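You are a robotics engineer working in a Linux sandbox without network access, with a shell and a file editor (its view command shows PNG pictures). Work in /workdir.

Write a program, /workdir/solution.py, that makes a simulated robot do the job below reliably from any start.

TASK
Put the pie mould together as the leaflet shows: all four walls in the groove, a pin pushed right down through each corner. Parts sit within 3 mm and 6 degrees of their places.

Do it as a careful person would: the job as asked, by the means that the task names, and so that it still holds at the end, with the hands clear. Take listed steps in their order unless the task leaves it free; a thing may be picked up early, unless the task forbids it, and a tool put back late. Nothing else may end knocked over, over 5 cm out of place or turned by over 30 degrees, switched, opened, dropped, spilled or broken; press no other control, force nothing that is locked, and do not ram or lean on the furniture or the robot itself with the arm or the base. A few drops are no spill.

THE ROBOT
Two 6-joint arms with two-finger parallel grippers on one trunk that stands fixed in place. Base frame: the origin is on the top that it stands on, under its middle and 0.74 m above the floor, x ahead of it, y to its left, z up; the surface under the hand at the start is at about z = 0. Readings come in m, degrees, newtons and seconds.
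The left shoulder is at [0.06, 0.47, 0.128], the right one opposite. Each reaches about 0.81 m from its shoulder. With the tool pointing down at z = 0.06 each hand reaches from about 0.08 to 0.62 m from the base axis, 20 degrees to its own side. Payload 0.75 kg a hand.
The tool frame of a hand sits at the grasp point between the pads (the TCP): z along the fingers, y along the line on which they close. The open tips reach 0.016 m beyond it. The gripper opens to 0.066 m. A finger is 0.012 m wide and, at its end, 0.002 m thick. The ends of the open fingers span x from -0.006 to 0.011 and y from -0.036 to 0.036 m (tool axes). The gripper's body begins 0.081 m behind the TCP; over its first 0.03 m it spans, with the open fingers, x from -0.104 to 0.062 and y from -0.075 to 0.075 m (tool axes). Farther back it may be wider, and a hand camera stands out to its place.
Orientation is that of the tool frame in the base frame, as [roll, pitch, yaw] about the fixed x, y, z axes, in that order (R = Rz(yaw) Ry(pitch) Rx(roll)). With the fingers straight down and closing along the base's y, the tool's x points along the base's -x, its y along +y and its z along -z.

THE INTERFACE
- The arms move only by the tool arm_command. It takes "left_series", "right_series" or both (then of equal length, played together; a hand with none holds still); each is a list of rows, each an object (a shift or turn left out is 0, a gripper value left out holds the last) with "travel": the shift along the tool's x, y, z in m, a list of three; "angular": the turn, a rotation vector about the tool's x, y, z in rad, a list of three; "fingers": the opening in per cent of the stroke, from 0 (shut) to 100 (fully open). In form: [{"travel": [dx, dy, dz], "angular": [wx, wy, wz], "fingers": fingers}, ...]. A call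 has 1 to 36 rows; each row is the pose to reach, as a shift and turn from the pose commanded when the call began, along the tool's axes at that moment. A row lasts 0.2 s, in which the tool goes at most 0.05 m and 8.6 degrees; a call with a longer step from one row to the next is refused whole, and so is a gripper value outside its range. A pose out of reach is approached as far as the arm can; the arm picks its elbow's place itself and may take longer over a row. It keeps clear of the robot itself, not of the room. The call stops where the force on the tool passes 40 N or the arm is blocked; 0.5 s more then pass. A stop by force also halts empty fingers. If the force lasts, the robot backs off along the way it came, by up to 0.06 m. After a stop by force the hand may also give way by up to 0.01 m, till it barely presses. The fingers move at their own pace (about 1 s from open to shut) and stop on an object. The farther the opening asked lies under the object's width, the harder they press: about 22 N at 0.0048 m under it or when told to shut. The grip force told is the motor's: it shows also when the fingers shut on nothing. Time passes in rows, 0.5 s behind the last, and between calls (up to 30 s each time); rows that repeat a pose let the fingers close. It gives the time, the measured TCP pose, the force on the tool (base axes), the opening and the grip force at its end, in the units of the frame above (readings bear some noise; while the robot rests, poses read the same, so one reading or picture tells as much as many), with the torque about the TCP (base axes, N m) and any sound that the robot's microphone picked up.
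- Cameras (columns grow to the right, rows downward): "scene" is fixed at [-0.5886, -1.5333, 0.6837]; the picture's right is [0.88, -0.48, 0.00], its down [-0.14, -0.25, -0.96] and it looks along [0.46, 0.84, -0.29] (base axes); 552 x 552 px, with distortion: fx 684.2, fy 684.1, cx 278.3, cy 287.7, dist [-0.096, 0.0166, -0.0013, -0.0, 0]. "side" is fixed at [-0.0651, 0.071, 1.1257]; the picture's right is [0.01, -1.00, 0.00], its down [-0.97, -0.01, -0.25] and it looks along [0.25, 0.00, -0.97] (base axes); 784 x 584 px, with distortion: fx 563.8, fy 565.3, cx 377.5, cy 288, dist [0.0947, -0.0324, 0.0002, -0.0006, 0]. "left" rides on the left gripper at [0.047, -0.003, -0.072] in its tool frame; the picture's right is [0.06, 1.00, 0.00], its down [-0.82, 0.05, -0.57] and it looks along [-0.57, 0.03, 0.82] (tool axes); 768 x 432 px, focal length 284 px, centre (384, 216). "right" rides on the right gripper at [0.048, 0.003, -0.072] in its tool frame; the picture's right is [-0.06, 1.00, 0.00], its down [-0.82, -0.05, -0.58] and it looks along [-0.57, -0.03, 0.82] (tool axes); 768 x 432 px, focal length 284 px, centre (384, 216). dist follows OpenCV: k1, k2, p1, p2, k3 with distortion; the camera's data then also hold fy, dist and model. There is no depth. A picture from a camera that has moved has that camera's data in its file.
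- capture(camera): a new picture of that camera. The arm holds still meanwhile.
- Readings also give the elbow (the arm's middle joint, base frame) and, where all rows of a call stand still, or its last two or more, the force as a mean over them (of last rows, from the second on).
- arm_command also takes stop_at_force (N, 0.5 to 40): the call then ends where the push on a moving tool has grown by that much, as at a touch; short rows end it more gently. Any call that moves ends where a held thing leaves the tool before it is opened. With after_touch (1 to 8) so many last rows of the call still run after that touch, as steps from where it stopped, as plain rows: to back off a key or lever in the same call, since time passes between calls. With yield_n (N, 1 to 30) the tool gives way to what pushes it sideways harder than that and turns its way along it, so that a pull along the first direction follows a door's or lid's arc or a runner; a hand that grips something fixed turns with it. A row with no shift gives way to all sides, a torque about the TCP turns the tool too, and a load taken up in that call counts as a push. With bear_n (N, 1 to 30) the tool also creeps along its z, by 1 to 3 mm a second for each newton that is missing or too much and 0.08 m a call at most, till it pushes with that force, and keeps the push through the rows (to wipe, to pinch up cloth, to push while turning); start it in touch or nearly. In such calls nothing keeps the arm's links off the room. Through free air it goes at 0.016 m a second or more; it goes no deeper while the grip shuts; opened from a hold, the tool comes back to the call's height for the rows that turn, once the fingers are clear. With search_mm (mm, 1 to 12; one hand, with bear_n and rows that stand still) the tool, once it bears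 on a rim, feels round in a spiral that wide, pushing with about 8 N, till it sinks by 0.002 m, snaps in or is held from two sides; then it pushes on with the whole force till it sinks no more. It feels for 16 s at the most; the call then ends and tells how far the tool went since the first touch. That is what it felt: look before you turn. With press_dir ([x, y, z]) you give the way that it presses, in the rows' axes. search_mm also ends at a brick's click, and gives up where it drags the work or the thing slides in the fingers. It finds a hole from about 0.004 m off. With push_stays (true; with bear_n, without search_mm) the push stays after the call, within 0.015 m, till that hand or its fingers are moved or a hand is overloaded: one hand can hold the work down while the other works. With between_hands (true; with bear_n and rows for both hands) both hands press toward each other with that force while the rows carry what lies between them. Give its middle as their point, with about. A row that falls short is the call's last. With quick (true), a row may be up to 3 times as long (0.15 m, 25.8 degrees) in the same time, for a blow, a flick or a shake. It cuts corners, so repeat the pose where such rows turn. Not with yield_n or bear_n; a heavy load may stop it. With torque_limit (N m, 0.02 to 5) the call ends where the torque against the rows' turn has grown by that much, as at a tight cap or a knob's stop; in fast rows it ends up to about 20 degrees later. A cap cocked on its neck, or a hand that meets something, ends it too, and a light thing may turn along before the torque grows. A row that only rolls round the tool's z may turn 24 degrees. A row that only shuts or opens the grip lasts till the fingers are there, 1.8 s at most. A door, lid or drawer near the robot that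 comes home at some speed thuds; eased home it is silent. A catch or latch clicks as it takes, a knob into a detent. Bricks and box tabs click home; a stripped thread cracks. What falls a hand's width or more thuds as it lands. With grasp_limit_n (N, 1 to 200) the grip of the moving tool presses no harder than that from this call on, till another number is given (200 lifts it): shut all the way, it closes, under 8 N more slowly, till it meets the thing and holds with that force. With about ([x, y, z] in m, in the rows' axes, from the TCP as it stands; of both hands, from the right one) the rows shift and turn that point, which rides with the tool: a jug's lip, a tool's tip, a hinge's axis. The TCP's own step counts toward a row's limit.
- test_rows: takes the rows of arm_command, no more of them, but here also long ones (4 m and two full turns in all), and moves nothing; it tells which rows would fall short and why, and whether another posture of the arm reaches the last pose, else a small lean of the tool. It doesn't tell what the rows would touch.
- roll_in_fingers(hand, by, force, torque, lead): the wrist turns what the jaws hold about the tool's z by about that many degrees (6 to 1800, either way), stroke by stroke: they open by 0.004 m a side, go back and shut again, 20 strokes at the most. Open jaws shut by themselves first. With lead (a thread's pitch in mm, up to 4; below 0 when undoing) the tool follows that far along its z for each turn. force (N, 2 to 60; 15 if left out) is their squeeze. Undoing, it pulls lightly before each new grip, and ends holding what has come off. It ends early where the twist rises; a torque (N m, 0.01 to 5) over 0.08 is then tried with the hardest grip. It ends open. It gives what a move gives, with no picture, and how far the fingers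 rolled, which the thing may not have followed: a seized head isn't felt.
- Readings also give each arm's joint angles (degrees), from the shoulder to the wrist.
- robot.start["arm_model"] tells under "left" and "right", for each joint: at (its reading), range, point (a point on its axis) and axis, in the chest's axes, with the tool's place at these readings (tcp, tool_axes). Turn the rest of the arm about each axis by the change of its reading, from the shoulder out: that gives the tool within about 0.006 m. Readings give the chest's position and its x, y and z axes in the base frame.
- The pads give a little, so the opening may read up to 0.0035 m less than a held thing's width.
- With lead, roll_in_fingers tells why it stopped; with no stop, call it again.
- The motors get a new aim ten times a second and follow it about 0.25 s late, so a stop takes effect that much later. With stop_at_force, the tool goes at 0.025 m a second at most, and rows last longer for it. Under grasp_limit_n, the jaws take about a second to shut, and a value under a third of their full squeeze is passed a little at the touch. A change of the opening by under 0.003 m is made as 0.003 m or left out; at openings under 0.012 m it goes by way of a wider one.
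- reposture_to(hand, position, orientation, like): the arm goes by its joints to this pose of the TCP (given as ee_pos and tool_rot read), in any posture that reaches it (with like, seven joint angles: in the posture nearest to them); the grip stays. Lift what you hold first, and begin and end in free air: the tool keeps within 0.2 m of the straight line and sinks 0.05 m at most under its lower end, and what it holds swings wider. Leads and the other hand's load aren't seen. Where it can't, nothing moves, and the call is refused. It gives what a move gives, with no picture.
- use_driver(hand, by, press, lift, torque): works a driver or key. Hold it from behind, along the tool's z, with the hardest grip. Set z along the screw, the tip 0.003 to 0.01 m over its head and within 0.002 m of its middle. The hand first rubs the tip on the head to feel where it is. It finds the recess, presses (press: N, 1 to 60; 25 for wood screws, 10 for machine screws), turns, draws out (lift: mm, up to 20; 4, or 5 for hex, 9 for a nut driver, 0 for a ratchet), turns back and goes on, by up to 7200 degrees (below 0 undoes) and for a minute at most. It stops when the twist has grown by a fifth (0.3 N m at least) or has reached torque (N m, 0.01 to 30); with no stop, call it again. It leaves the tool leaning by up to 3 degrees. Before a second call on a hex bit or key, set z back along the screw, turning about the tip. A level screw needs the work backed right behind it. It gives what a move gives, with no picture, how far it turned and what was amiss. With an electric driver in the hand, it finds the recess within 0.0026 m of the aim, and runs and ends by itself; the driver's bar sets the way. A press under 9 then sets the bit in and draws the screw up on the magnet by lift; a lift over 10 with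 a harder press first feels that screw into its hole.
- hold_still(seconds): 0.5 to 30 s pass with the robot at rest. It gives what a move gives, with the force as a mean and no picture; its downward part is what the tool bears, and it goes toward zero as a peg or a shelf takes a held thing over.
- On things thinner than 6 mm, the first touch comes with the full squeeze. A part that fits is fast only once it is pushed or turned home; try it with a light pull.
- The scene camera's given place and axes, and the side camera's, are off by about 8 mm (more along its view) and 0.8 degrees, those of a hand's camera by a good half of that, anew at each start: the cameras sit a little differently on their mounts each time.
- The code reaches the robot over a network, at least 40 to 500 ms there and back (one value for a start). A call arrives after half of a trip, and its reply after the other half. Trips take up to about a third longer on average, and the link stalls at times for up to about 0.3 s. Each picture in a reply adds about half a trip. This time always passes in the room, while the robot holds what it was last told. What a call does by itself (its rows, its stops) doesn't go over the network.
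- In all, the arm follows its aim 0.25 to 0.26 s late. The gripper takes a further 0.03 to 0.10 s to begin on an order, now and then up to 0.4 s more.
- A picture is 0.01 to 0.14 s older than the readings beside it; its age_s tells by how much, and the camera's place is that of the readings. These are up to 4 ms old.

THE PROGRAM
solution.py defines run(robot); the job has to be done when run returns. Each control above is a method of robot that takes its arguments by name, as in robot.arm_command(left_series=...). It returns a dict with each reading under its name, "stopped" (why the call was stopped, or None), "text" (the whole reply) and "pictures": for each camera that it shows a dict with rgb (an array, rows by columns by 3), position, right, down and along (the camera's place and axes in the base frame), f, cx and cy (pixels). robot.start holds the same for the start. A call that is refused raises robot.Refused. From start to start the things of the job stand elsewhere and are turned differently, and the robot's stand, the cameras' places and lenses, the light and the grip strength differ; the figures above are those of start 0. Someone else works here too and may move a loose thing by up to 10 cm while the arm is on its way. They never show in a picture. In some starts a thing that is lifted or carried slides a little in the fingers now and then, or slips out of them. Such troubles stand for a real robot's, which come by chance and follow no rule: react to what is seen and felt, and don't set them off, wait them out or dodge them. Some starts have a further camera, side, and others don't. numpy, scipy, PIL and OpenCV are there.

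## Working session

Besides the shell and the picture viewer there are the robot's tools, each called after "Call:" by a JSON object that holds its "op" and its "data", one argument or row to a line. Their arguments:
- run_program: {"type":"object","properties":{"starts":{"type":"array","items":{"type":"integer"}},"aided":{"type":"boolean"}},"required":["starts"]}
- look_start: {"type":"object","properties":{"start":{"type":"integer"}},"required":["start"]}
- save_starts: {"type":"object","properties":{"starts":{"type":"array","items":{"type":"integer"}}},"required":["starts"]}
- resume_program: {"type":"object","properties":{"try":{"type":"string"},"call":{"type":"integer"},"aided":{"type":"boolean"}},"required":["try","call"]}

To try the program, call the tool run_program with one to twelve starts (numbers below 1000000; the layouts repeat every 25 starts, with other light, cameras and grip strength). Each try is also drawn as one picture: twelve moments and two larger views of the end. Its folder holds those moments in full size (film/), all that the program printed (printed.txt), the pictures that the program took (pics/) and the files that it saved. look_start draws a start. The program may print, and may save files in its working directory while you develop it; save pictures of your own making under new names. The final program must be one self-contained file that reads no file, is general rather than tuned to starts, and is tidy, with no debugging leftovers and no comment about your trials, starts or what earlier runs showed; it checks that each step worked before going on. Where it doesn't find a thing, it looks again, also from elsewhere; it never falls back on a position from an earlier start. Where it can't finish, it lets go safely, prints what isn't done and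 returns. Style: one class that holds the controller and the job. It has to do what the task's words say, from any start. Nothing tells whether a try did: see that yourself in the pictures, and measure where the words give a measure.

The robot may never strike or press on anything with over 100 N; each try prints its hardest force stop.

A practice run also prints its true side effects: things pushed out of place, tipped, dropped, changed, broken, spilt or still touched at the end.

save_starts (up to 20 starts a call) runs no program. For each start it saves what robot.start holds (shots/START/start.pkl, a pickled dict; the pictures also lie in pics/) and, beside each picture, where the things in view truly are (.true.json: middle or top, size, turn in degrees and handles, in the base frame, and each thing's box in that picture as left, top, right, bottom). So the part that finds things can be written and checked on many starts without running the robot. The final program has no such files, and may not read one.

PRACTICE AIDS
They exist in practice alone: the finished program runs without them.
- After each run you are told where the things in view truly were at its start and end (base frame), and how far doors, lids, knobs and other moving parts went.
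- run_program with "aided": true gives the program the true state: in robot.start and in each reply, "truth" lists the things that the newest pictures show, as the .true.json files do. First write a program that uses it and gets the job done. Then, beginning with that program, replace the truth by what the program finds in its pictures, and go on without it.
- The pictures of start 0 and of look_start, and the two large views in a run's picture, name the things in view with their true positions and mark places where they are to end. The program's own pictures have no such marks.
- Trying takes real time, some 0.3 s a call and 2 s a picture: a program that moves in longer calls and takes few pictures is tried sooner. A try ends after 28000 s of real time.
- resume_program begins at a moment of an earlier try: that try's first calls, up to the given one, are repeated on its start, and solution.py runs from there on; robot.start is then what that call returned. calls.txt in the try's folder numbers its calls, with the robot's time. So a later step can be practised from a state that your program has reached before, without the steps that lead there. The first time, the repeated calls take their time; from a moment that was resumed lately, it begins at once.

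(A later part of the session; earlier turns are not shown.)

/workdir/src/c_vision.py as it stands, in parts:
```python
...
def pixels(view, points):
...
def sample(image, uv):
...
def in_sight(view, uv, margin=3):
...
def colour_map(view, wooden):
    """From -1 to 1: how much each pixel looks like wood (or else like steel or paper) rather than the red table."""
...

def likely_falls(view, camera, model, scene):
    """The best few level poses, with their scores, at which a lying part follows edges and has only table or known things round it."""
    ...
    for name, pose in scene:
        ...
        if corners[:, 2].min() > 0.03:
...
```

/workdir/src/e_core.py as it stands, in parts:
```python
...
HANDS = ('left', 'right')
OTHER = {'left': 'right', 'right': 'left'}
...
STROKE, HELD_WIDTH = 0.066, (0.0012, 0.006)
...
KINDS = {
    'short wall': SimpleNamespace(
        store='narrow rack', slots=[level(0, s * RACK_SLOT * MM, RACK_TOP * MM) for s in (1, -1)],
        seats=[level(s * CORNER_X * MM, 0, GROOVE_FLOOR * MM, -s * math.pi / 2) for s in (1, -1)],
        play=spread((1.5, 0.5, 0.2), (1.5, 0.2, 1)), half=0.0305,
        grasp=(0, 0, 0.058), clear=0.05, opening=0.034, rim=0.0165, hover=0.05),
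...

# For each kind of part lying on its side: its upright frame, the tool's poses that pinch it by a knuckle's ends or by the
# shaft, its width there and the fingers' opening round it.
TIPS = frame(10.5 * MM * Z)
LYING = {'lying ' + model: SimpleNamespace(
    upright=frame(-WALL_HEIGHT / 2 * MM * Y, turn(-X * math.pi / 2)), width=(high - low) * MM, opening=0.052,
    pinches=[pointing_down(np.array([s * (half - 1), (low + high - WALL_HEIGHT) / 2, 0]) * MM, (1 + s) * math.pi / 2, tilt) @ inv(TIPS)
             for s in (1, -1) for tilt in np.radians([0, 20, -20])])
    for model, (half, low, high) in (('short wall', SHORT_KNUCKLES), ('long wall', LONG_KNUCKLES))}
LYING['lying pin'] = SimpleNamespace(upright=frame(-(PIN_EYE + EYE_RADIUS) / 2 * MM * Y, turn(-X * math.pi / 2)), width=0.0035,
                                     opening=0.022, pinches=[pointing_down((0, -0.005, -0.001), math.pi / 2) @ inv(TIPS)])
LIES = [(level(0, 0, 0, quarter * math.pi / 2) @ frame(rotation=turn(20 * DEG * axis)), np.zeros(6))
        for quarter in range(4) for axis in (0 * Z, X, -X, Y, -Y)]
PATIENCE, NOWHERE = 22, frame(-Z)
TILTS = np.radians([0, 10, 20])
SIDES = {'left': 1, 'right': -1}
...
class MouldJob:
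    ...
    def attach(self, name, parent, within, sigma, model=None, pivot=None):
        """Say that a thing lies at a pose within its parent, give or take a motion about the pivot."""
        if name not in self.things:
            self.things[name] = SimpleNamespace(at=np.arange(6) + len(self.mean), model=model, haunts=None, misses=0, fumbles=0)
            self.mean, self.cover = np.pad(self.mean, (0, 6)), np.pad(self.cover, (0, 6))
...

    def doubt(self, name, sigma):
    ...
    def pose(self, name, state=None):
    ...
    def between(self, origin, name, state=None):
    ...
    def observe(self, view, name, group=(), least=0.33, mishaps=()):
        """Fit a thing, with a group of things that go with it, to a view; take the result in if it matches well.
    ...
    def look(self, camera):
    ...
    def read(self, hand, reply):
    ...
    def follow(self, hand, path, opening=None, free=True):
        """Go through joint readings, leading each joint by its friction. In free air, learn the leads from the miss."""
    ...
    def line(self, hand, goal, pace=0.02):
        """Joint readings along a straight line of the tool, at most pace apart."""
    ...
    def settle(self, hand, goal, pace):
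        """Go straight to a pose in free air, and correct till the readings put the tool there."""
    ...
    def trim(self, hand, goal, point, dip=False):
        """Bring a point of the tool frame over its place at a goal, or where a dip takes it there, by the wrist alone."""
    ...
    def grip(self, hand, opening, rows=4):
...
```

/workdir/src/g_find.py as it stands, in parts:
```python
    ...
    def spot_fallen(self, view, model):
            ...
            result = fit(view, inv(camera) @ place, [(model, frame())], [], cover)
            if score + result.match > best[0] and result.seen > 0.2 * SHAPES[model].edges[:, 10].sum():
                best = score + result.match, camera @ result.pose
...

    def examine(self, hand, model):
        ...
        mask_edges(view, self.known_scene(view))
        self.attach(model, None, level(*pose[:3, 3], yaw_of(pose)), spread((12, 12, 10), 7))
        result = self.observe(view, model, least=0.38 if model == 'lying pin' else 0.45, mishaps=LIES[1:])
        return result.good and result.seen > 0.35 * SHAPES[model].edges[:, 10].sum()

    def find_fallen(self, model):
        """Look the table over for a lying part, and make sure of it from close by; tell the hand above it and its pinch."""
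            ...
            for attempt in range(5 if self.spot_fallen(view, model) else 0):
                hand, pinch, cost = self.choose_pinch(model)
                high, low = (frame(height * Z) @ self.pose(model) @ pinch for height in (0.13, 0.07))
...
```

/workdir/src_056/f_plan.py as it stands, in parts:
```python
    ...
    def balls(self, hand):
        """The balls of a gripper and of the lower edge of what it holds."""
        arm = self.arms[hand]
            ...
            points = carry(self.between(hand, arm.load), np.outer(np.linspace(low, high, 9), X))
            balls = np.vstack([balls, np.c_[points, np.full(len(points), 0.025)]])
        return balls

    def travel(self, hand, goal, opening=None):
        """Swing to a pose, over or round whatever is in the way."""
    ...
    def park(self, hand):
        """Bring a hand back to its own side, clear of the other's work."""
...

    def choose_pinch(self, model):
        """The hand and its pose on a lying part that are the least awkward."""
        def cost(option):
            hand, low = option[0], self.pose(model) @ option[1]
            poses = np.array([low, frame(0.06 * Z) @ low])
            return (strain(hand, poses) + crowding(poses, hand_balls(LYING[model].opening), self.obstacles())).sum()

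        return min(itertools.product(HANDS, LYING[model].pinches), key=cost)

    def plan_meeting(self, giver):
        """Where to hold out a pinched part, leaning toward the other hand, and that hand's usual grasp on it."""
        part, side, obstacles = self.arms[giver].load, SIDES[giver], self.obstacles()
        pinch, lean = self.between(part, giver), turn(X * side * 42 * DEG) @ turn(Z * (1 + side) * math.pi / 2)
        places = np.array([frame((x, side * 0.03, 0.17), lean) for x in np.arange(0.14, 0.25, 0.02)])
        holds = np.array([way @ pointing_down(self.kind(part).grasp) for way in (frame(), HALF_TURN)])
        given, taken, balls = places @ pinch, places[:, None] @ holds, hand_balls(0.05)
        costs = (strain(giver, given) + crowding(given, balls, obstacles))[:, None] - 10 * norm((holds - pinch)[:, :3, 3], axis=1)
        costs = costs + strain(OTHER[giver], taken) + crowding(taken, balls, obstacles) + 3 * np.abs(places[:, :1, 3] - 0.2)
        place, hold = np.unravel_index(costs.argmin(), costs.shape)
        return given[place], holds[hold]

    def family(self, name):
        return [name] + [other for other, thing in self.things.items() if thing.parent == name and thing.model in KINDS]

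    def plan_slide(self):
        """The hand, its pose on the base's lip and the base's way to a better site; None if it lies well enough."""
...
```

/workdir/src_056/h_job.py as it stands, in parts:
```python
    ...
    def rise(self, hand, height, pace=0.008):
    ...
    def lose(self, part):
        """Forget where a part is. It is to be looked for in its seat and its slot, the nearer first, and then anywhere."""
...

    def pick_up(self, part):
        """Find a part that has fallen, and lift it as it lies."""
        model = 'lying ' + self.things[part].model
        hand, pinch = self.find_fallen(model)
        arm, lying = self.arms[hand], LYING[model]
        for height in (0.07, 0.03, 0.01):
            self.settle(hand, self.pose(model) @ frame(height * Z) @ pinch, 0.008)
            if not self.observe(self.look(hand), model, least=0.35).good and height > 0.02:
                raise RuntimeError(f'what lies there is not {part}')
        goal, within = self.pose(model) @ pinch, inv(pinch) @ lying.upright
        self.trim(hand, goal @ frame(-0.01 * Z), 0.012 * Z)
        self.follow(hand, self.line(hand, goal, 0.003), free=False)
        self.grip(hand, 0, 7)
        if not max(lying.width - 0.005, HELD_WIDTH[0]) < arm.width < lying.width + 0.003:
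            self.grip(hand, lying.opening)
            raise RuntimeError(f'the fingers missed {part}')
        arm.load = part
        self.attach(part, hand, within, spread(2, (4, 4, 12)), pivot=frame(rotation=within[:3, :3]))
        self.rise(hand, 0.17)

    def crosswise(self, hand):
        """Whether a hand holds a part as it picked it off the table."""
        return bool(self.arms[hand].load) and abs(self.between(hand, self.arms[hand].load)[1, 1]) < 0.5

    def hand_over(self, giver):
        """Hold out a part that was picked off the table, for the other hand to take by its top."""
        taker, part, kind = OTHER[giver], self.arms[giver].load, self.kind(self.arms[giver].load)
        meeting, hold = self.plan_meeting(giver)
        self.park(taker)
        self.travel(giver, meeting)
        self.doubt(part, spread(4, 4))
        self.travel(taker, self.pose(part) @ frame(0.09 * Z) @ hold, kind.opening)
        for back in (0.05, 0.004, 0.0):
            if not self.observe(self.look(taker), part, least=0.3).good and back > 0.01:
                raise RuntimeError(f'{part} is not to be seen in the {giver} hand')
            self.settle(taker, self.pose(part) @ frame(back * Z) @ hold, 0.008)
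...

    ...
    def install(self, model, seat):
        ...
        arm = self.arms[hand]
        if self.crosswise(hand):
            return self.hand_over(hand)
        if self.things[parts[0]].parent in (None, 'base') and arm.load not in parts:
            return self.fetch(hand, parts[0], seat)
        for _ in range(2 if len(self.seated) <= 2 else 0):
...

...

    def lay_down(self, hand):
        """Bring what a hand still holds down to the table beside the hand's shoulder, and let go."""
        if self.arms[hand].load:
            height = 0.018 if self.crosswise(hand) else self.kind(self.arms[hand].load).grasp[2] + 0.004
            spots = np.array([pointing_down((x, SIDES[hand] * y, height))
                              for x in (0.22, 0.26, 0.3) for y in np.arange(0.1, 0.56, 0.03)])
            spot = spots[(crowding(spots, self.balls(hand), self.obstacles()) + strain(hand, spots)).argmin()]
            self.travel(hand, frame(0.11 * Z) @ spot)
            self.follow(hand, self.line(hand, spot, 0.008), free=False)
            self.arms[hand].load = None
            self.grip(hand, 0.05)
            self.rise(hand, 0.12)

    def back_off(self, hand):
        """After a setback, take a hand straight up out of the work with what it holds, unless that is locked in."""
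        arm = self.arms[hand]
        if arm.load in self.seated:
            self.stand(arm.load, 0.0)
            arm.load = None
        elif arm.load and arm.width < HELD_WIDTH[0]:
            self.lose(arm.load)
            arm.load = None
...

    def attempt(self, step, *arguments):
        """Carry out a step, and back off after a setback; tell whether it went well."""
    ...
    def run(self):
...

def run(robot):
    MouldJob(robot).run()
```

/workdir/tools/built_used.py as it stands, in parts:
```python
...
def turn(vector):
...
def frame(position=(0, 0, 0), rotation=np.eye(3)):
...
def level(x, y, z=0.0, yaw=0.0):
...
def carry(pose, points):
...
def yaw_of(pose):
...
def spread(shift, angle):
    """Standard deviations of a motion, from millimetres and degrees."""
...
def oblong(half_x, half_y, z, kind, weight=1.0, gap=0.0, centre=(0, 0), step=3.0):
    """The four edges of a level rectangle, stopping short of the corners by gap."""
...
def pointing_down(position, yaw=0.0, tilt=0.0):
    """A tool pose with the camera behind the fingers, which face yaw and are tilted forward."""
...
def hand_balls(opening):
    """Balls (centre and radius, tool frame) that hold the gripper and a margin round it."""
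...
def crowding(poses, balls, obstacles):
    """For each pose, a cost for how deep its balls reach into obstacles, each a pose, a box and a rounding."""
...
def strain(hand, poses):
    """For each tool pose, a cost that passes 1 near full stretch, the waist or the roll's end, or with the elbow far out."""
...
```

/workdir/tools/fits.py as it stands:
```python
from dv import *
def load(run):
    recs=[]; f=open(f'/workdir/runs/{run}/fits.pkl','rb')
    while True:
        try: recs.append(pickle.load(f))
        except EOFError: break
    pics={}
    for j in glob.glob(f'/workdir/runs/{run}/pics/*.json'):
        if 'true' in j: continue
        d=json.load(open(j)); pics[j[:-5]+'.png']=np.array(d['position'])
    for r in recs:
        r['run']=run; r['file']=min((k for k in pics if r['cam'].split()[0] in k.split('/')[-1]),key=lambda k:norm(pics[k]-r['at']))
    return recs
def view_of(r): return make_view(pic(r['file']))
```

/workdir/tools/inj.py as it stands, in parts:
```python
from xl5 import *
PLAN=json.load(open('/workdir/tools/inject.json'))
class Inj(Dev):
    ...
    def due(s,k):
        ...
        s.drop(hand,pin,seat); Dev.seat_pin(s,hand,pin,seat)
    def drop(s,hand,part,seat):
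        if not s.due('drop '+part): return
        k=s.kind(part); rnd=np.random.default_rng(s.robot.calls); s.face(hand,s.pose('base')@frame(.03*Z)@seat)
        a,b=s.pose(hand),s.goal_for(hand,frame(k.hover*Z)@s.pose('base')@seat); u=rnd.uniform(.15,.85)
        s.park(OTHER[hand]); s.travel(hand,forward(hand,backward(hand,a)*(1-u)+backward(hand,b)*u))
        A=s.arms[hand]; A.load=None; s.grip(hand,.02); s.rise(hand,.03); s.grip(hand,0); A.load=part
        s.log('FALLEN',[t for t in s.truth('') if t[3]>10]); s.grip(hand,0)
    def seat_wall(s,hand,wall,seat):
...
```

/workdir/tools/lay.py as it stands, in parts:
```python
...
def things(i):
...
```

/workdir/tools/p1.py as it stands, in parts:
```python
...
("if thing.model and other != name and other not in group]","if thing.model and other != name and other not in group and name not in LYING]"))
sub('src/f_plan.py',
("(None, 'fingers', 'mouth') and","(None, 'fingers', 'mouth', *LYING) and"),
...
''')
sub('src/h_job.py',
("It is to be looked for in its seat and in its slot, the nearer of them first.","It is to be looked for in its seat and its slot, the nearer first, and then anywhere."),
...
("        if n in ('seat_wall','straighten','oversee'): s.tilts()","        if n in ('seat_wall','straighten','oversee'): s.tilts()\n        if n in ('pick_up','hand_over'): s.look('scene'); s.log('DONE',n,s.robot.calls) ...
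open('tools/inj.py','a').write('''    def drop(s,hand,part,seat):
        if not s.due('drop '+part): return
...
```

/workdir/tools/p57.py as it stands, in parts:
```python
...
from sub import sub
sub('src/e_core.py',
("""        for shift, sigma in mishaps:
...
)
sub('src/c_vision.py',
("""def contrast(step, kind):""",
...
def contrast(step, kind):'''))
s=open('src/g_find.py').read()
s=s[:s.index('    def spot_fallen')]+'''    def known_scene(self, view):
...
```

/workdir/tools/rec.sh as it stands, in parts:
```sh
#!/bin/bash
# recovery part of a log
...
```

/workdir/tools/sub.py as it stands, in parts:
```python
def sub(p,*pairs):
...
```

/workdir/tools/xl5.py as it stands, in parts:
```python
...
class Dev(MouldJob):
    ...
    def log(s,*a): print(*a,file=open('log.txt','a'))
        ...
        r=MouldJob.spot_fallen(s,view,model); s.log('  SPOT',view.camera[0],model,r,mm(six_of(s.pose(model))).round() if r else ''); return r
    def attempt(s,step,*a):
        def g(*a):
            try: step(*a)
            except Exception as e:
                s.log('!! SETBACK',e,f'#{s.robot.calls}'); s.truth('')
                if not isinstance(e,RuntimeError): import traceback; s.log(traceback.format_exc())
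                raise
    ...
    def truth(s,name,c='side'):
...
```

```bash
cd /workdir && cat > tools/p58.py <<'EOF'
import sys; sys.path.insert(0,'/workdir/tools')
from sub import sub
def cut(path,a,b,new):
    s=open(path).read(); i=s.index(a); j=s.index(b,i); open(path,'w').write(s[:i]+new+s[j:])
cut('src/e_core.py','# For each kind of part lying on its side','LIES = ','''# For each kind of part lying on its side: its upright frame, the tool's poses that pinch it by a knuckle's ends or by the
# shaft, its width there, the fingers' opening round it, and how well it has to match a close view.
TIPS = frame(10.5 * MM * Z)
LYING = {'lying ' + model: SimpleNamespace(
    upright=frame(-WALL_HEIGHT / 2 * MM * Y, turn(-X * math.pi / 2)), width=(high - low) * MM, opening=0.052, least=least,
    pinches=[pointing_down(np.array([s * (half - 1), (low + high - WALL_HEIGHT) / 2, 0]) * MM, (1 + s) * math.pi / 2, tilt) @ inv(TIPS)
             for s in (1, -1) for tilt in np.radians([0, 20, -20])])
    for model, (half, low, high), least in (('short wall', SHORT_KNUCKLES, 0.48), ('long wall', LONG_KNUCKLES, 0.58))}
LYING['lying pin'] = SimpleNamespace(
    upright=frame(-(PIN_EYE + EYE_RADIUS) / 2 * MM * Y, turn(-X * math.pi / 2)), width=0.0035, opening=0.022, least=0.38,
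    pinches=[pointing_down((0, -0.005, -0.001), math.pi / 2) @ inv(TIPS)])
''')
sub('src/g_find.py',("least=0.38 if model == 'lying pin' else 0.45, mishaps","least=LYING[model].least, mishaps"),
 ("hand, pinch, cost = self.choose_pinch(model)","cost, hand, pinch = self.choose_pinch(model)"))
cut('src/f_plan.py','    def choose_pinch','    def family','''    def choose_pinch(self, model):
        """The cost, the hand and its pose on a lying part that are the least awkward; after a fumble, the next best."""
        options, balls = [], hand_balls(LYING[model].opening)
        for hand, pinch in itertools.product(HANDS, LYING[model].pinches):
            low = self.pose(model) @ pinch
            poses, cramp = np.array([low, frame(0.06 * Z) @ low]), 0.24 - norm(carry(low, -HAND_LENGTH * Z) - SHOULDERS[hand])
            cost = (strain(hand, poses) + crowding(poses, balls, self.obstacles())).sum() + 50 * max(cramp, 0) + abs(pinch[2, 0])
            options.append((cost, hand, pinch))
        options.sort(key=lambda option: option[0])
        return options[self.things[model].misses % sum(option[0] < options[0][0] + 2 for option in options)]

    def plan_meeting(self, giver):
        """Where to hold out a pinched part, leaning toward the other hand, and that hand's usual grasp on it, away from the pinch."""
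        part, side, obstacles = self.arms[giver].load, SIDES[giver], self.obstacles()
        pinch, lean = self.between(part, giver), turn(X * side * 42 * DEG) @ turn(Z * (1 + side) * math.pi / 2)
        height = 0.24 if self.kind(part) is KINDS['long wall'] else 0.17
        places = np.array([frame((x, side * 0.03, height), lean) for x in np.arange(0.14, 0.25, 0.02)])
        holds = np.array([way @ pointing_down(self.kind(part).grasp) for way in (frame(), HALF_TURN)])
        given, taken, balls = places @ pinch, places[:, None] @ holds, hand_balls(0.05)
        costs = (strain(giver, given) + crowding(given, balls, obstacles))[:, None] - 30 * norm((holds - pinch)[:, :3, 3], axis=1)
        costs = costs + strain(OTHER[giver], taken) + crowding(taken, balls, obstacles) + 3 * np.abs(places[:, :1, 3] - 0.2)
        place, hold = np.unravel_index(costs.argmin(), costs.shape)
        return given[place], holds[hold]

''')
sub('src/f_plan.py',
('''        """The balls of a gripper and of the lower edge of what it holds."""''','''        """The balls of a gripper and of the lower edge of what it holds, which may swing down if it is held crosswise."""'''),
('''            balls = np.vstack([balls, np.c_[points''','''            if self.crosswise(hand):
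                points = np.vstack([points, np.outer(np.linspace(0, high - low, 6), Z)])
            balls = np.vstack([balls, np.c_[points'''))
sub('src/e_core.py',(", fumbles=0)",")"))
cut('src/h_job.py','    def pick_up','    def crosswise','''    def pick_up(self, part):
        """Find a part that has fallen, and lift it as it lies."""
        model = 'lying ' + self.things[part].model
        hand, pinch = self.find_fallen(model)
        arm, lying = self.arms[hand], LYING[model]
        self.things[model].misses += 1
        for height in (0.03, 0.01):
            self.settle(hand, self.pose(model) @ pinch @ frame(-height * Z), 0.008)
            if not self.observe(self.look(hand), model, least=0.35).good and height > 0.02:
                raise RuntimeError(f'what lies there is not {part}')
        arm.source, arm.hold = self.pose(model) @ pinch, inv(pinch) @ lying.upright
        self.trim(hand, arm.source @ frame(-0.01 * Z), 0.012 * Z)
        self.follow(hand, self.line(hand, arm.source, 0.003), free=False)
        self.grip(hand, 0, 7)
        if not max(lying.width - 0.005, HELD_WIDTH[0]) < arm.width < lying.width + 0.003:
            self.grip(hand, lying.opening)
            raise RuntimeError(f'the fingers missed {part}')
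        arm.load, arm.tries, self.things[model].misses = part, 0, 0
        self.attach(part, hand, arm.hold, np.zeros(6))
        self.rise(hand, 0.22 if self.kind(part) is KINDS['long wall'] else 0.17)

''')
sub('src/h_job.py',
('''        """Hold out a part that was picked off the table, for the other hand to take by its top."""
        taker, part, kind = OTHER[giver], self.arms[giver].load, self.kind(self.arms[giver].load)
        meeting, hold = self.plan_meeting(giver)
''','''        """Hold out a part that was picked off the table, and may have swung in the pinch, for the other hand to take by its top."""
        taker, part, within = OTHER[giver], self.arms[giver].load, self.arms[giver].hold
        self.attach(part, giver, within, spread(4, (5, 5, 10)), pivot=TIPS @ frame(rotation=within[:3, :3]))
        meeting, hold = self.plan_meeting(giver)
        swings = [(inv(within) @ TIPS @ frame(rotation=turn(Y * angle)) @ inv(TIPS) @ within, np.zeros(6))
                  for angle in np.radians([-20, 15, 30, 45, 60, 75, 90, 105])]
'''),
('''        self.doubt(part, spread(4, 4))
        self.travel(taker, self.pose(part) @ frame(0.09 * Z) @ hold, kind.opening)
        for back in (0.05, 0.004, 0.0):
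            if not self.observe(self.look(taker), part, least=0.3).good and back > 0.01:
''','''        self.travel(taker, self.pose(part) @ frame(0.09 * Z) @ hold, self.kind(part).opening)
        for back in (0.07, 0.04, 0.004, 0.0):
            if not self.observe(self.look(taker), part, least=0.3, mishaps=swings * (back > 0.05)).good and back > 0.01:
'''),
('''        if self.crosswise(hand):
            return self.hand_over(hand)
''','''        if self.crosswise(hand):
            arm.tries += 1
            return self.hand_over(hand) if arm.tries <= 2 else self.lay_down(hand)
'''))
cut('src/h_job.py','    def lay_down','    def back_off','''    def lay_down(self, hand):
        """Bring what a hand holds down to the table, where it was picked off it or else beside the hand's shoulder, and let go."""
        arm = self.arms[hand]
        if not arm.load:
            return
        if self.crosswise(hand):
            spot, above = arm.source, frame(0.21 * Z) @ arm.source @ frame(-0.05 * X)
        else:
            spots = np.array([pointing_down((x, SIDES[hand] * y, self.kind(arm.load).grasp[2] + 0.004))
                              for x in (0.22, 0.26, 0.3) for y in np.arange(0.1, 0.56, 0.03)])
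            spot = spots[(crowding(spots, self.balls(hand), self.obstacles()) + strain(hand, spots)).argmin()]
            above = frame(0.11 * Z) @ spot
        self.park(OTHER[hand])
        self.travel(hand, above)
        self.follow(hand, self.line(hand, spot, 0.008), free=False)
        self.lose(arm.load)
        arm.load = None
        self.grip(hand, 0.052)
        self.rise(hand, 0.12)

''')
sub('tools/inj.py',
("    def drop(s,hand,part,seat):\n        if not s.due('drop '+part): return\n",
 "    def attempt(s,step,*a):\n        if step==s.assemble:\n            s.since=getattr(s,'since',0)+1\n            if s.since>9 and not any(A.load for A in s.arms.values()): raise SystemExit('cut short')\n        return Dev.attempt(s,step,*a)\n"
 "    def drop(s,hand,part,seat):\n        s.since=0\n        if not s.due('drop '+part): return\n"),
("s.log('FALLEN',[t for t in s.truth('') if t[3]>10])","s.log('FALLEN',[t for t in s.truth('') if t[3]>10] or [t for t in s.truth(part[:4].replace('pin ','pin'))])"))
sub('tools/devsol.py',("def run(robot):\n","def run(robot):\n    import dv; dv.print=lambda *a,**k: None if str(a[0]).startswith('Setback') else print(*a,**k)\n    dv.PATIENCE=60\n"))
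import json
P=json.load(open('tools/inject.json'))
for k in range(177,260):
    P[str(k)]=[f'drop short wall {k%2+1}',f'drop long wall {k//2%2+1}',f'drop pin {k%4+1}',f'drop long wall {(k//2+1)%2+1}',f'drop pin {(k+2)%4+1}']
    if k%3==0: P[str(k)]=P[str(k)][1:]
    if k%3==1: P[str(k)]=P[str(k)][2::2]
json.dump(P,open('tools/inject.json','w'))
EOF
python tools/p58.py && cp tools/devsol.py solution.py && cd tools && python -c "
from inj import *
print(len(LIES),[np.round(p[:3,3]*1000,1) for p in LYING['lying short wall'].pinches[:3]],LYING['lying pin'].pinches[0][:3,3])"; python -c "
import json;P=json.load(open('inject.json'));print(P['177'],P['178'],P['179'])"
```

```text
20 [array([ 36. , -12.2,  10.5]), array([ 39.6, -12.2,   9.9]), array([ 32.4, -12.2,   9.9])] [ 0.   -0.01  0.01]
['drop long wall 1', 'drop pin 2', 'drop long wall 2', 'drop pin 4'] ['drop pin 3', 'drop pin 1'] ['drop short wall 2', 'drop long wall 2', 'drop pin 4', 'drop long wall 1', 'drop pin 2']
```

Call:
{"op": "run_program", "data": {
  "starts": [177],
  "aided": true
}}

```text
start 177: the program ran to its end; ended at 1244 s after 487 calls; force stops 0; side effects: none; picture: runs/057_start177/film.png
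truly, at the start (base frame, m): mould base middle [0.244, -0.044, 0.007], turned 47.0 degrees; short mould wall middle [0.206, -0.215, 0.052], turned -91.0 degrees; long mould wall middle [0.195, 0.281, 0.052], turned -74.0 degrees; short mould wall middle [0.266, -0.216, 0.052], turned -91.0 degrees; long mould wall middle [0.253, 0.297, 0.052], turned -74.0 degrees; corner pin middle [0.011, -0.099, 0.058], turned -80.0 degrees; corner pin middle [0.016, -0.144, 0.058], turned -80.0 degrees; corner pin middle [0.024, -0.188, 0.058], turned -80.0 degrees; corner pin middle [0.032, -0.235, 0.058], turned -80.0 degrees; leaflet middle [0.504, -0.111, 0.133], turned -92.0 degrees; wide rack middle [0.224, 0.289, 0.015], turned -74.0 degrees; narrow rack middle [0.236, -0.215, 0.015], turned -91.0 degrees; pin block middle [0.021, -0.167, 0.018], turned -80.0 degrees
truly, at the end (base frame, m): mould base middle [0.19, -0.048, 0.007], turned 46.0 degrees; short mould wall middle [0.257, 0.022, 0.044], turned -44.0 degrees; long mould wall middle [0.16, -0.019, 0.044], turned -134.0 degrees; short mould wall middle [0.124, -0.117, 0.044], turned -44.0 degrees; long mould wall middle [0.229, -0.045, 0.046], turned -71.0 degrees; corner pin middle [0.011, -0.099, 0.058], turned -80.0 degrees; corner pin middle [0.016, -0.144, 0.058], turned -80.0 degrees; corner pin middle [0.024, -0.188, 0.058], turned -80.0 degrees; corner pin middle [0.032, -0.235, 0.058], turned -80.0 degrees; wide rack middle [0.223, 0.289, 0.015], turned -74.0 degrees; narrow rack middle [0.232, -0.216, 0.015], turned -91.0 degrees
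EXIT cut short
```

```bash
cd /workdir/tools && python rsum.py 057; bash rec.sh 057_start177 | head -60
```

```text
177 FAIL n8 ['short[97  0 44] yaw0 tilt7', 'long [ 0 42 44] yaw0 tilt7', 'short[-95   0  44] yaw0 tilt6'] 153.7/63/79 0.617 
   long  0.18 0.043 0.012 -111.0 83: s+ .65 .62 .61 .56 PICK HAND strai
   long  0.229 -0.045 0.046 -71.0 79: s- l- r+ .42x l+ .59 .45x r- s- l- r+ .42x l- r- s- l- [no lying long wall is to be seen within reach #376] s- l- r- l+ .53x r+ .41x s- l- r+ .65 .73 .38x l- r- s- l- [no lying long wall is to be seen within reach #430] s- l+ .28x r+ .09x l+ .53x r- s- l- r+ .41x l- r- s- l- [no lying long wall is to be seen within reach #484]
FALLEN [('long ', [0.18, 0.043, 0.012], -111.0, 83)]
>> pick_up long wall 1 #199
 SPOT s lying long wall True [ 173. 44. 13. -5. -10. -111.]
 o53 r lying long wall m 0.65 n 167 |x| 1.3 d [-0.8 -0.2 1.2 7.7 -4.8 0.9] 
 o54 r lying long wall m 0.62 n 170 |x| 1.1 d [ 0.6 1. -0.2 5.2 -5.6 -0.1] 
 o55 r lying long wall m 0.61 n 176 |x| 1.3 d [-0.3 -0.2 0.1 0.5 0.5 0. ] 
 o56 r lying long wall m 0.56 n 159 |x| 0.6 d [-0.4 -0. 0.1 0.1 0.1 0. ] 
 trim [ 0.2 -0.2 -2.5 0.2 0.4 -0.2]
 grip r (0, 7) 0.0339 [-0.2 0.6 3.8]
DONE pick_up 215
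>> hand_over right #215
 MISHAP long wall 1
 o57 l long wall 1 m 0.60 n 48 |x| 1.2 d [ 45.7 82.5 -0.3 -4. 1.6 -62.4] 
 o58 l long wall 1 m 0.53 n 145 |x| 1.7 d [0.6 4.5 0.7 3.7 1.5 2.1] 
 o59 l long wall 1 m 0.45 n 139 |x| 1.0 d [-0.5 1.1 0. 0.6 0.7 -0.1] 
 o60 l long wall 1 m 0.44 n 114 |x| 0.6 d [ 0.1 -0. 0.3 -0.3 0.1 0.1] 
 grip l (0, 6) 0.0023 [-1.4 3.2 -1.1]
 grip r (0.0559,) 0.0559 [-1.1 -1.4 -0.2]
 grip l (0, 6) 0.0023 [-1.3 0.8 0.6]
DONE hand_over 235
FALLEN [('long ', [0.229, -0.045, 0.046], -71.0, 79)]
>> pick_up long wall 2 #337
 SPOT s lying long wall False 
 SPOT l lying long wall False 
 SPOT r lying long wall True [ 478. -286. 22. 6. 3. 178.]
 o89 r lying long wall m 0.42 n 186 |x| 1.8 d [-7.3 -0.4 14.8 2.6 3.4 -5.1] BAD
 SPOT l lying long wall True [215. 280. -0. 1. 1. -75.]
 MISHAP lying long wall
 o91 l lying long wall m 0.59 n 202 |x| 1.4 d [ 13.9 -4.1 -7.3 -0.2 31. -177. ] 
 o92 r lying long wall m 0.45 n 176 |x| 3.8 d [ 30.9 -18. 14.3 13.6 -0. -0. ] BAD
 SPOT r lying long wall False 
 SPOT s lying long wall False 
 SPOT l lying long wall False 
 SPOT r lying long wall True [232. -34. 14. 21. -18. 106.]
 o97 r lying long wall m 0.42 n 203 |x| 1.6 d [-1.6 15. 3. 2.6 -4.7 3.8] BAD
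 SPOT l lying long wall False 
 SPOT r lying long wall False 
 SPOT s lying long wall False 
 SPOT l lying long wall False 
!! SETBACK no lying long wall is to be seen within reach #376
>> pick_up long wall 2 #391
 SPOT s lying long wall False 
 SPOT l lying long wall False 
 SPOT r lying long wall False 
 SPOT l lying long wall True [218. 284. 8. 3. -2. -74.]
 o110 l lying long wall m 0.53 n 206 |x| 1.9 d [ 15.6 7.3 -12.7 -2.2 0.9 0.1] BAD
 SPOT r lying long wall True [230. -32. 7. 2. -1. 105.]
 o112 r lying long wall m 0.41 n 195 |x| 1.4 d [-5. 9.8 3.2 -5.2 0.2 5.4] BAD
 SPOT s lying long wall False 
 SPOT l lying long wall False 
 SPOT r lying long wall True [233. -37. 16. 21. -17. 107.]
 MISHAP lying long wall
 o116 r lying long wall m 0.65 n 201 |x| 3.9 d [ -8. 10.3 32.5 11.3 -26.8 3.5] 
 MISHAP lying long wall
 o117 r lying long wall m 0.73 n 137 |x| 2.0 d [ -0.4 -0.6 0.4 12. -26.5 3. ] 
 o118 r lying long wall m 0.38 n 177 |x| 2.9 d [ 13.9 3.6 -9. -0.3 -17.1 2.1] BAD
 SPOT l lying long wall False 
 SPOT r lying long wall False 
 SPOT s lying long wall False 
 SPOT l lying long wall False 
```

```bash
cd /workdir/runs/057_start177 && python -c "
import cv2,numpy as np
a=[cv2.resize(cv2.imread(f'o{n:03d}.jpg'),(576,324),interpolation=cv2.INTER_AREA) for n in (117,118,57,91)]
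cv2.imwrite('/workdir/view/m.png',np.vstack([np.hstack(a[:2]),np.hstack(a[2:])]))"
```

```text
(no output)
```

View /workdir/view/m.png

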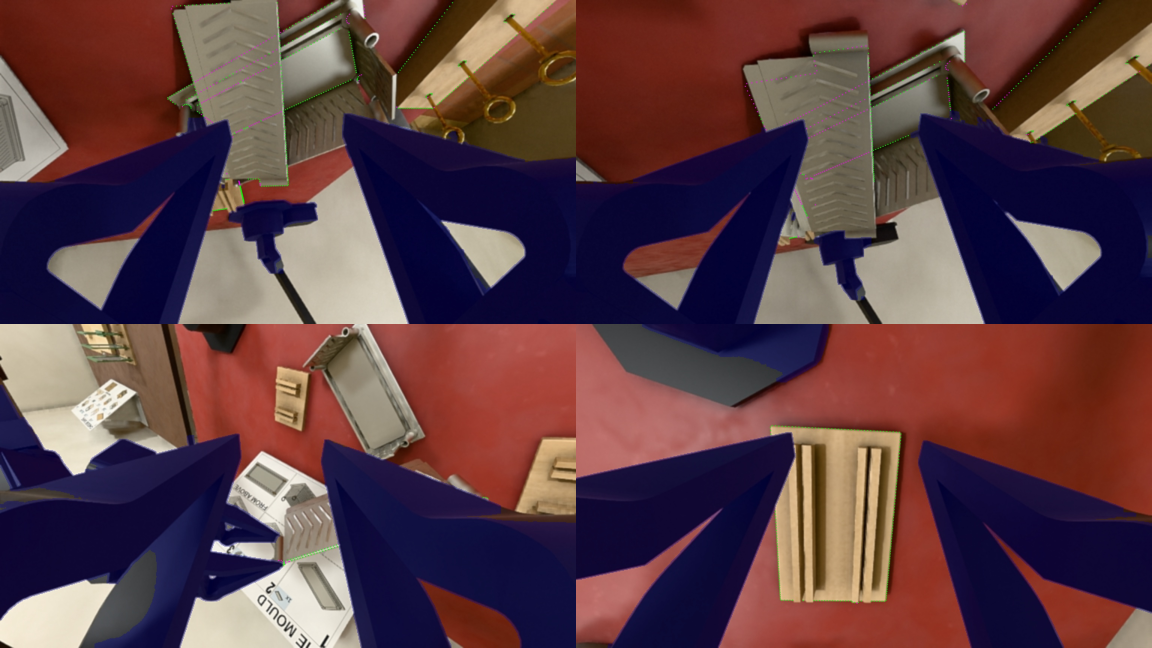

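```bash
cd /workdir/tools && cat > t_col.py <<'EOF'
import sys,re
from fits import *
for run in sys.argv[1:]:
    out=[]
    for r in load(run):
        if not r['name'].startswith('lying') or 'pin' in r['name'] or r['match']<.48: continue
        v=view_of(r); hx,hy,_=SHAPES[r['name']].bounds[1]/MM
        uv=pixels(v,carry(r['result'],oblong(hx*.6,hy*.6,0,0)[:,:3])); uv=uv[in_sight(v,uv)]
        out.append(f"{r['n']}:{sample(colour_map(v,False),uv[None]).mean():.1f}")
    print(run[-3:],*out)
EOF
python t_col.py 055_start170 056_start171 056_start172 056_start173 056_start174 056_start175 056_start176 057_start177
```

```text
170 19:1.0 20:1.0 63:0.9 64:0.9 65:0.9 66:0.9
171 28:1.0 29:1.0 30:1.0 73:1.0 74:1.0 75:1.0 76:1.0
172 132:1.0
173 39:1.0 52:1.0 74:1.0 87:1.0 101:1.0
174 19:0.9 20:1.0 21:1.0 80:0.7 87:0.7 88:0.5 113:0.7
175 29:1.0 30:0.9 31:1.0 40:1.0 41:1.0 51:1.0 52:1.0 62:1.0 63:1.0 64:1.0 65:1.0 66:1.0 73:1.0 74:1.0 84:1.0 85:1.0 94:1.0 95:1.0 96:1.0 97:1.0
176 19:1.0 20:0.9 51:0.9 52:0.9 53:0.8 54:0.8 77:1.0 78:1.0 79:1.0 80:1.0 87:1.0 88:1.0 89:1.0 90:1.0
177 53:1.0 54:1.0 55:1.0 56:1.0 91:0.2 110:0.1 116:1.0 117:1.0 133:0.0
```

```bash
cd /workdir && cat > tools/p59.py <<'EOF'
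import sys; sys.path.insert(0,'/workdir/tools')
from sub import sub
sub('src/c_vision.py',
("def likely_falls(", '''def plausible(view, model, result, share):
    """Whether the fit of a lying part rests on this share of its outline and, for a wall, has steel within it."""
    uv = pixels(view, carry(result.pose, oblong(*SHAPES[model].bounds[1, :2] / MM * 0.6, 0, 0)[:, :3]))
    steel = sample(colour_map(view, False), uv[None])[0, in_sight(view, uv)]
    return result.seen > share * SHAPES[model].edges[:, 10].sum() and (model == 'lying pin' or steel.sum() > 0.7 * len(steel))


def likely_falls('''))
sub('src/g_find.py',
("result.seen > 0.2 * SHAPES[model].edges[:, 10].sum()","plausible(view, model, result, 0.2)"),
("""        self.attach(model, None, level(*pose[:3, 3], yaw_of(pose)), spread((12, 12, 10), 7))
        result = self.observe(view, model, least=LYING[model].least, mishaps=LIES[1:])
        return result.good and result.seen > 0.35 * SHAPES[model].edges[:, 10].sum()
""","""        self.attach(model, None, pose, spread((12, 12, 10), 7))
        flat = inv(pose) @ level(*pose[:3, 3], yaw_of(pose))
        result = self.observe(view, model, least=LYING[model].least, mishaps=[(flat @ lie, np.zeros(6)) for lie in LIES])
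        return result.good and plausible(view, model, result, 0.35)
"""))
sub('src/e_core.py',
("""LIES = [(level(0, 0, 0, quarter * math.pi / 2) @ frame(rotation=turn(20 * DEG * axis)), np.zeros(6))
        for quarter in range(4) for axis in (0 * Z, X, -X, Y, -Y)]
""","""LIES = [level(0, 0, 0, quarter * math.pi / 2) @ frame(0.01 * norm(axis) * Z, turn(22 * DEG * axis))
        for quarter in range(4) for axis in (0 * Z, X, -X, Y, -Y)]
"""))
sub('src/f_plan.py',("abs(pinch[2, 0])","abs(low[2, 0])"))
EOF
python tools/p59.py && grep -n "pick_up long wall 2" runs/057_start177/log.txt | head -2
```

```text
575:>> pick_up long wall 2 #337
709:>> pick_up long wall 2 #391
```

Call:
{"op": "run_program", "data": {
  "starts": [178,179,180],
  "aided": true
}}

```text
start 178: the program ran to its end; ended at 2773 s after 1035 calls; force stops 0; side effects: none; picture: runs/058_start178/film.png
truly, at the start (base frame, m): mould base middle [0.195, 0.041, 0.007], turned -21.0 degrees; short mould wall middle [0.148, 0.237, 0.052], turned 73.0 degrees; long mould wall middle [0.067, -0.19, 0.052], turned 103.0 degrees; short mould wall middle [0.091, 0.255, 0.052], turned 73.0 degrees; long mould wall middle [0.009, -0.203, 0.052], turned 103.0 degrees; corner pin middle [0.263, 0.25, 0.058], turned 79.0 degrees; corner pin middle [0.274, 0.294, 0.058], turned 79.0 degrees; corner pin middle [0.283, 0.338, 0.058], turned 79.0 degrees; corner pin middle [0.292, 0.385, 0.058], turned 79.0 degrees; pin block middle [0.278, 0.318, 0.018], turned 79.0 degrees; narrow rack middle [0.12, 0.246, 0.015], turned 73.0 degrees; wide rack middle [0.038, -0.196, 0.015], turned 103.0 degrees
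truly, at the end (base frame, m): mould base middle [0.161, 0.056, 0.007], turned -59.0 degrees; short mould wall middle [0.209, -0.023, 0.044], turned 31.0 degrees; long mould wall middle [0.193, 0.075, 0.044], turned 121.0 degrees; short mould wall middle [0.115, 0.135, 0.044], turned 31.0 degrees; long mould wall middle [0.129, 0.036, 0.044], turned 121.0 degrees; corner pin middle [0.15, 0.078, 0.021], turned 99.0 degrees; corner pin middle [0.083, 0.115, 0.058], turned 121.0 degrees; corner pin middle [0.304, 0.006, 0.004], turned 31.0 degrees; corner pin middle [0.24, -0.004, 0.058], turned 120.0 degrees; narrow rack middle [0.117, 0.247, 0.015], turned 73.0 degrees; pin block middle [0.276, 0.319, 0.018], turned 79.0 degrees; wide rack middle [0.039, -0.196, 0.015], turned 103.0 degrees; leaflet middle [-0.199, -0.105, 0.133], turned 93.0 degrees
EXIT cut short

start 179: the program ran to its end; ended at 3354 s after 1417 calls; force stops 0; side effects: none; picture: runs/058_start179/film.png
truly, at the start (base frame, m): mould base middle [0.224, 0.051, 0.007], turned -63.0 degrees; short mould wall middle [0.089, 0.261, 0.052], turned 70.0 degrees; long mould wall middle [0.151, -0.222, 0.052], turned 90.0 degrees; short mould wall middle [0.032, 0.282, 0.052], turned 70.0 degrees; long mould wall middle [0.091, -0.221, 0.052], turned 90.0 degrees; corner pin middle [0.226, 0.257, 0.058], turned 75.0 degrees; corner pin middle [0.241, 0.299, 0.058], turned 75.0 degrees; corner pin middle [0.253, 0.343, 0.058], turned 75.0 degrees; corner pin middle [0.266, 0.389, 0.058], turned 75.0 degrees; pin block middle [0.246, 0.323, 0.018], turned 75.0 degrees; wide rack middle [0.121, -0.221, 0.015], turned 90.0 degrees; narrow rack middle [0.061, 0.271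, 0.015], turned 70.0 degrees
truly, at the end (base frame, m): mould base middle [0.267, 0.09, 0.007], turned -112.0 degrees; short mould wall middle [0.232, 0.005, 0.044], turned 158.0 degrees; long mould wall middle [0.301, 0.077, 0.044], turned 68.0 degrees; short mould wall middle [0.301, 0.176, 0.044], turned 159.0 degrees; long mould wall middle [0.232, 0.104, 0.044], turned 68.0 degrees; corner pin middle [0.266, 0.19, 0.058], turned 74.0 degrees; corner pin middle [0.273, 0.242, 0.009], turned 180.0 degrees; corner pin middle [0.267, -0.009, 0.058], turned 69.0 degrees; corner pin middle [0.306, 0.301, 0.004], turned 156.0 degrees; pin block middle [0.24, 0.325, 0.018], turned 75.0 degrees; narrow rack middle [0.061, 0.271, 0.015], turned 70.0 degrees; wide rack middle [0.122, -0.221, 0.015], turned 90.0 degrees
EXIT cut short

start 180: the program ran to its end; ended at 2605 s after 1088 calls; force stops 0; side effects: none; picture: runs/058_start180/film.png
truly, at the start (base frame, m): mould base middle [0.191, -0.005, 0.007], turned 34.0 degrees; short mould wall middle [0.007, 0.223, 0.052], turned 77.0 degrees; long mould wall middle [0.25, -0.264, 0.052], turned 100.0 degrees; short mould wall middle [-0.051, 0.237, 0.052], turned 77.0 degrees; long mould wall middle [0.191, -0.274, 0.052], turned 100.0 degrees; corner pin middle [0.32, 0.203, 0.058], turned 105.0 degrees; corner pin middle [0.311, 0.248, 0.058], turned 105.0 degrees; corner pin middle [0.3, 0.291, 0.058], turned 105.0 degrees; corner pin middle [0.288, 0.337, 0.058], turned 105.0 degrees; pin block middle [0.304, 0.27, 0.018], turned 105.0 degrees; wide rack middle [0.221, -0.269, 0.015], turned 100.0 degrees; narrow rack middle [-0.022, 0.23, 0.015], turned 77.0 degrees
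truly, at the end (base frame, m): mould base middle [0.2, 0.044, 0.007], turned 53.0 degrees; short mould wall middle [0.145, -0.03, 0.044], turned 143.0 degrees; long mould wall middle [0.229, 0.022, 0.044], turned 53.0 degrees; short mould wall middle [0.255, 0.118, 0.044], turned 143.0 degrees; long mould wall middle [0.171, 0.067, 0.044], turned 53.0 degrees; corner pin middle [0.252, 0.187, 0.004], turned 8.0 degrees; corner pin middle [0.225, 0.141, 0.058], turned 53.0 degrees; corner pin middle [0.243, 0.17, 0.006], turned -156.0 degrees; corner pin middle [0.175, -0.052, 0.058], turned 55.0 degrees; pin block middle [0.304, 0.27, 0.018], turned 105.0 degrees; wide rack middle [0.219, -0.269, 0.015], turned 99.0 degrees; narrow rack middle [-0.021, 0.23, 0.015], turned 77.0 degrees
EXIT cut short
```

```bash
cd /workdir/tools && python rsum.py 058 | sed 's/no lying \(.*\) is to be seen within reach/none/' | cut -c1-330
```

```text
178 FAIL n8 ['corne[-25   2  21] yaw22 tilt83', 'corne[117  97   4] yaw90 tilt87'] 84.6/90/87 0.619 
   corne 0.15 0.078 0.021 99.0 83: s+ .35x l+ .29x r+ HALT .24x l- r+ .33x s+ .38 .37x l+ .38x r+ .39 .38 .39 .38 .39 l+ .41 .37x r+ .36x s- l+ .39 .38x [none #329] strai
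   corne 0.15 0.078 0.021 99.0 83 corne 0.304 0.006 0.004 31.0 87: s+ .51 .55 .52 .62 .51 l+ .48 .68 .65 .71 .59 r+ .55 .53 .57 .58 .63 l+ .49 .51 .46 .45 [the fingers missed pin 3 #502] s+ .49 .50 .53 .54 .53 l+ .46 .46 .49 .59 .47 r+ .50 .52 .65 .45 .53 l+ .46 .46 .51 .56 .69 r+ .50 .53 .53 .58 .57 s- l+ .43 .48 .51 .56 .64 r+
179 FAIL n8 ['corne[-92 -38  58] yaw6 tilt0', 'corne[-143  -51    9] yaw68 tilt98', 'corne[-210  -43    4] yaw88 tilt87'] 130.1/88/98 0.649 
   short 0.066 0.058 0.006 58.0 90: s+ .60 .59 .53 .44 s+ .63 .58 .02x [what lies there is not short wall 2 #146] s+ .60 .62 .55 .48 PICK HAND
   long  0.129 0.032 0.012 71.0 84: s+ .55x l+ .58 .55x r+ .57x l+ .59 .55x r+ .69 .60 .55x s- l+ .65 .60 .54x r+ .54x l+ .59 .55x r+ .57x s- l- [none #316]
   long  0.139 -0.191 0.03 90.0 109 long  0.129 0.032 0.012 71.0 84: [the wide rack is not where it was #344] s- l+ .59 .55x r+ .57x l+ .56x r- s+ .55x l+ .61 .54x r+ .57x l+ .57x r+ .58x s- l- [none #408] [the wide rack is not where it was #415] s+ .58 .55x l+ .59 .55x r+ .61 .62 .47 .48 PICK HAND [long wall 1 does not go down 
180 FAIL n8 ['corne[145  45   4] yaw45 tilt87', 'corne[127  41   6] yaw29 tilt91'] 76.4/45/91 0.663 pick_up 981 
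   long  0.242 -0.066 0.005 57.0 85: s+ .66 .61 .53 .47 PICK HAND
   long  0.316 -0.263 0.01 93.0 95: s+ .68 .66 .59 .56 PICK HAND strai
   corne 0.252 0.186 0.004 8.0 87: s- l+ .43 .42 .44 .42 .43 r+ .62 .54 .15x l+ .43 .42 .41 .43 .42 r+ .21x s+ .41 .40 .46 .42 .41 l+ .42 .42 .41 .42 .43 r- l+ .41 .48 .41 .40 .41 r+ .34x s+ .45 .43 .42 .44 .43 l+ .41 .43 .44 .44 .43 [none #501] strai
   corne 0.252 0.187 0.004 8.0 87 corne 0.243 0.171 0.008 -156.0 97: s- l+ .38 .43 .42 .40 .39 r+ .03x l+ .45 .50 HALT .41 r+ .05x s- l+ .03x r+ .30x l+ .45 .51 .16x r+ .29x s- l+ .42 .44 HALT .60x [none #945] s- l+ .39 .40 .41 .44 .42 r+ .59 .54 .15x l+ .41 .43 .43 .41 .42 r+ .19x s+ .42 .43 .40 .43 .42 l+ .44 .43 .20x r- l+ .3
```

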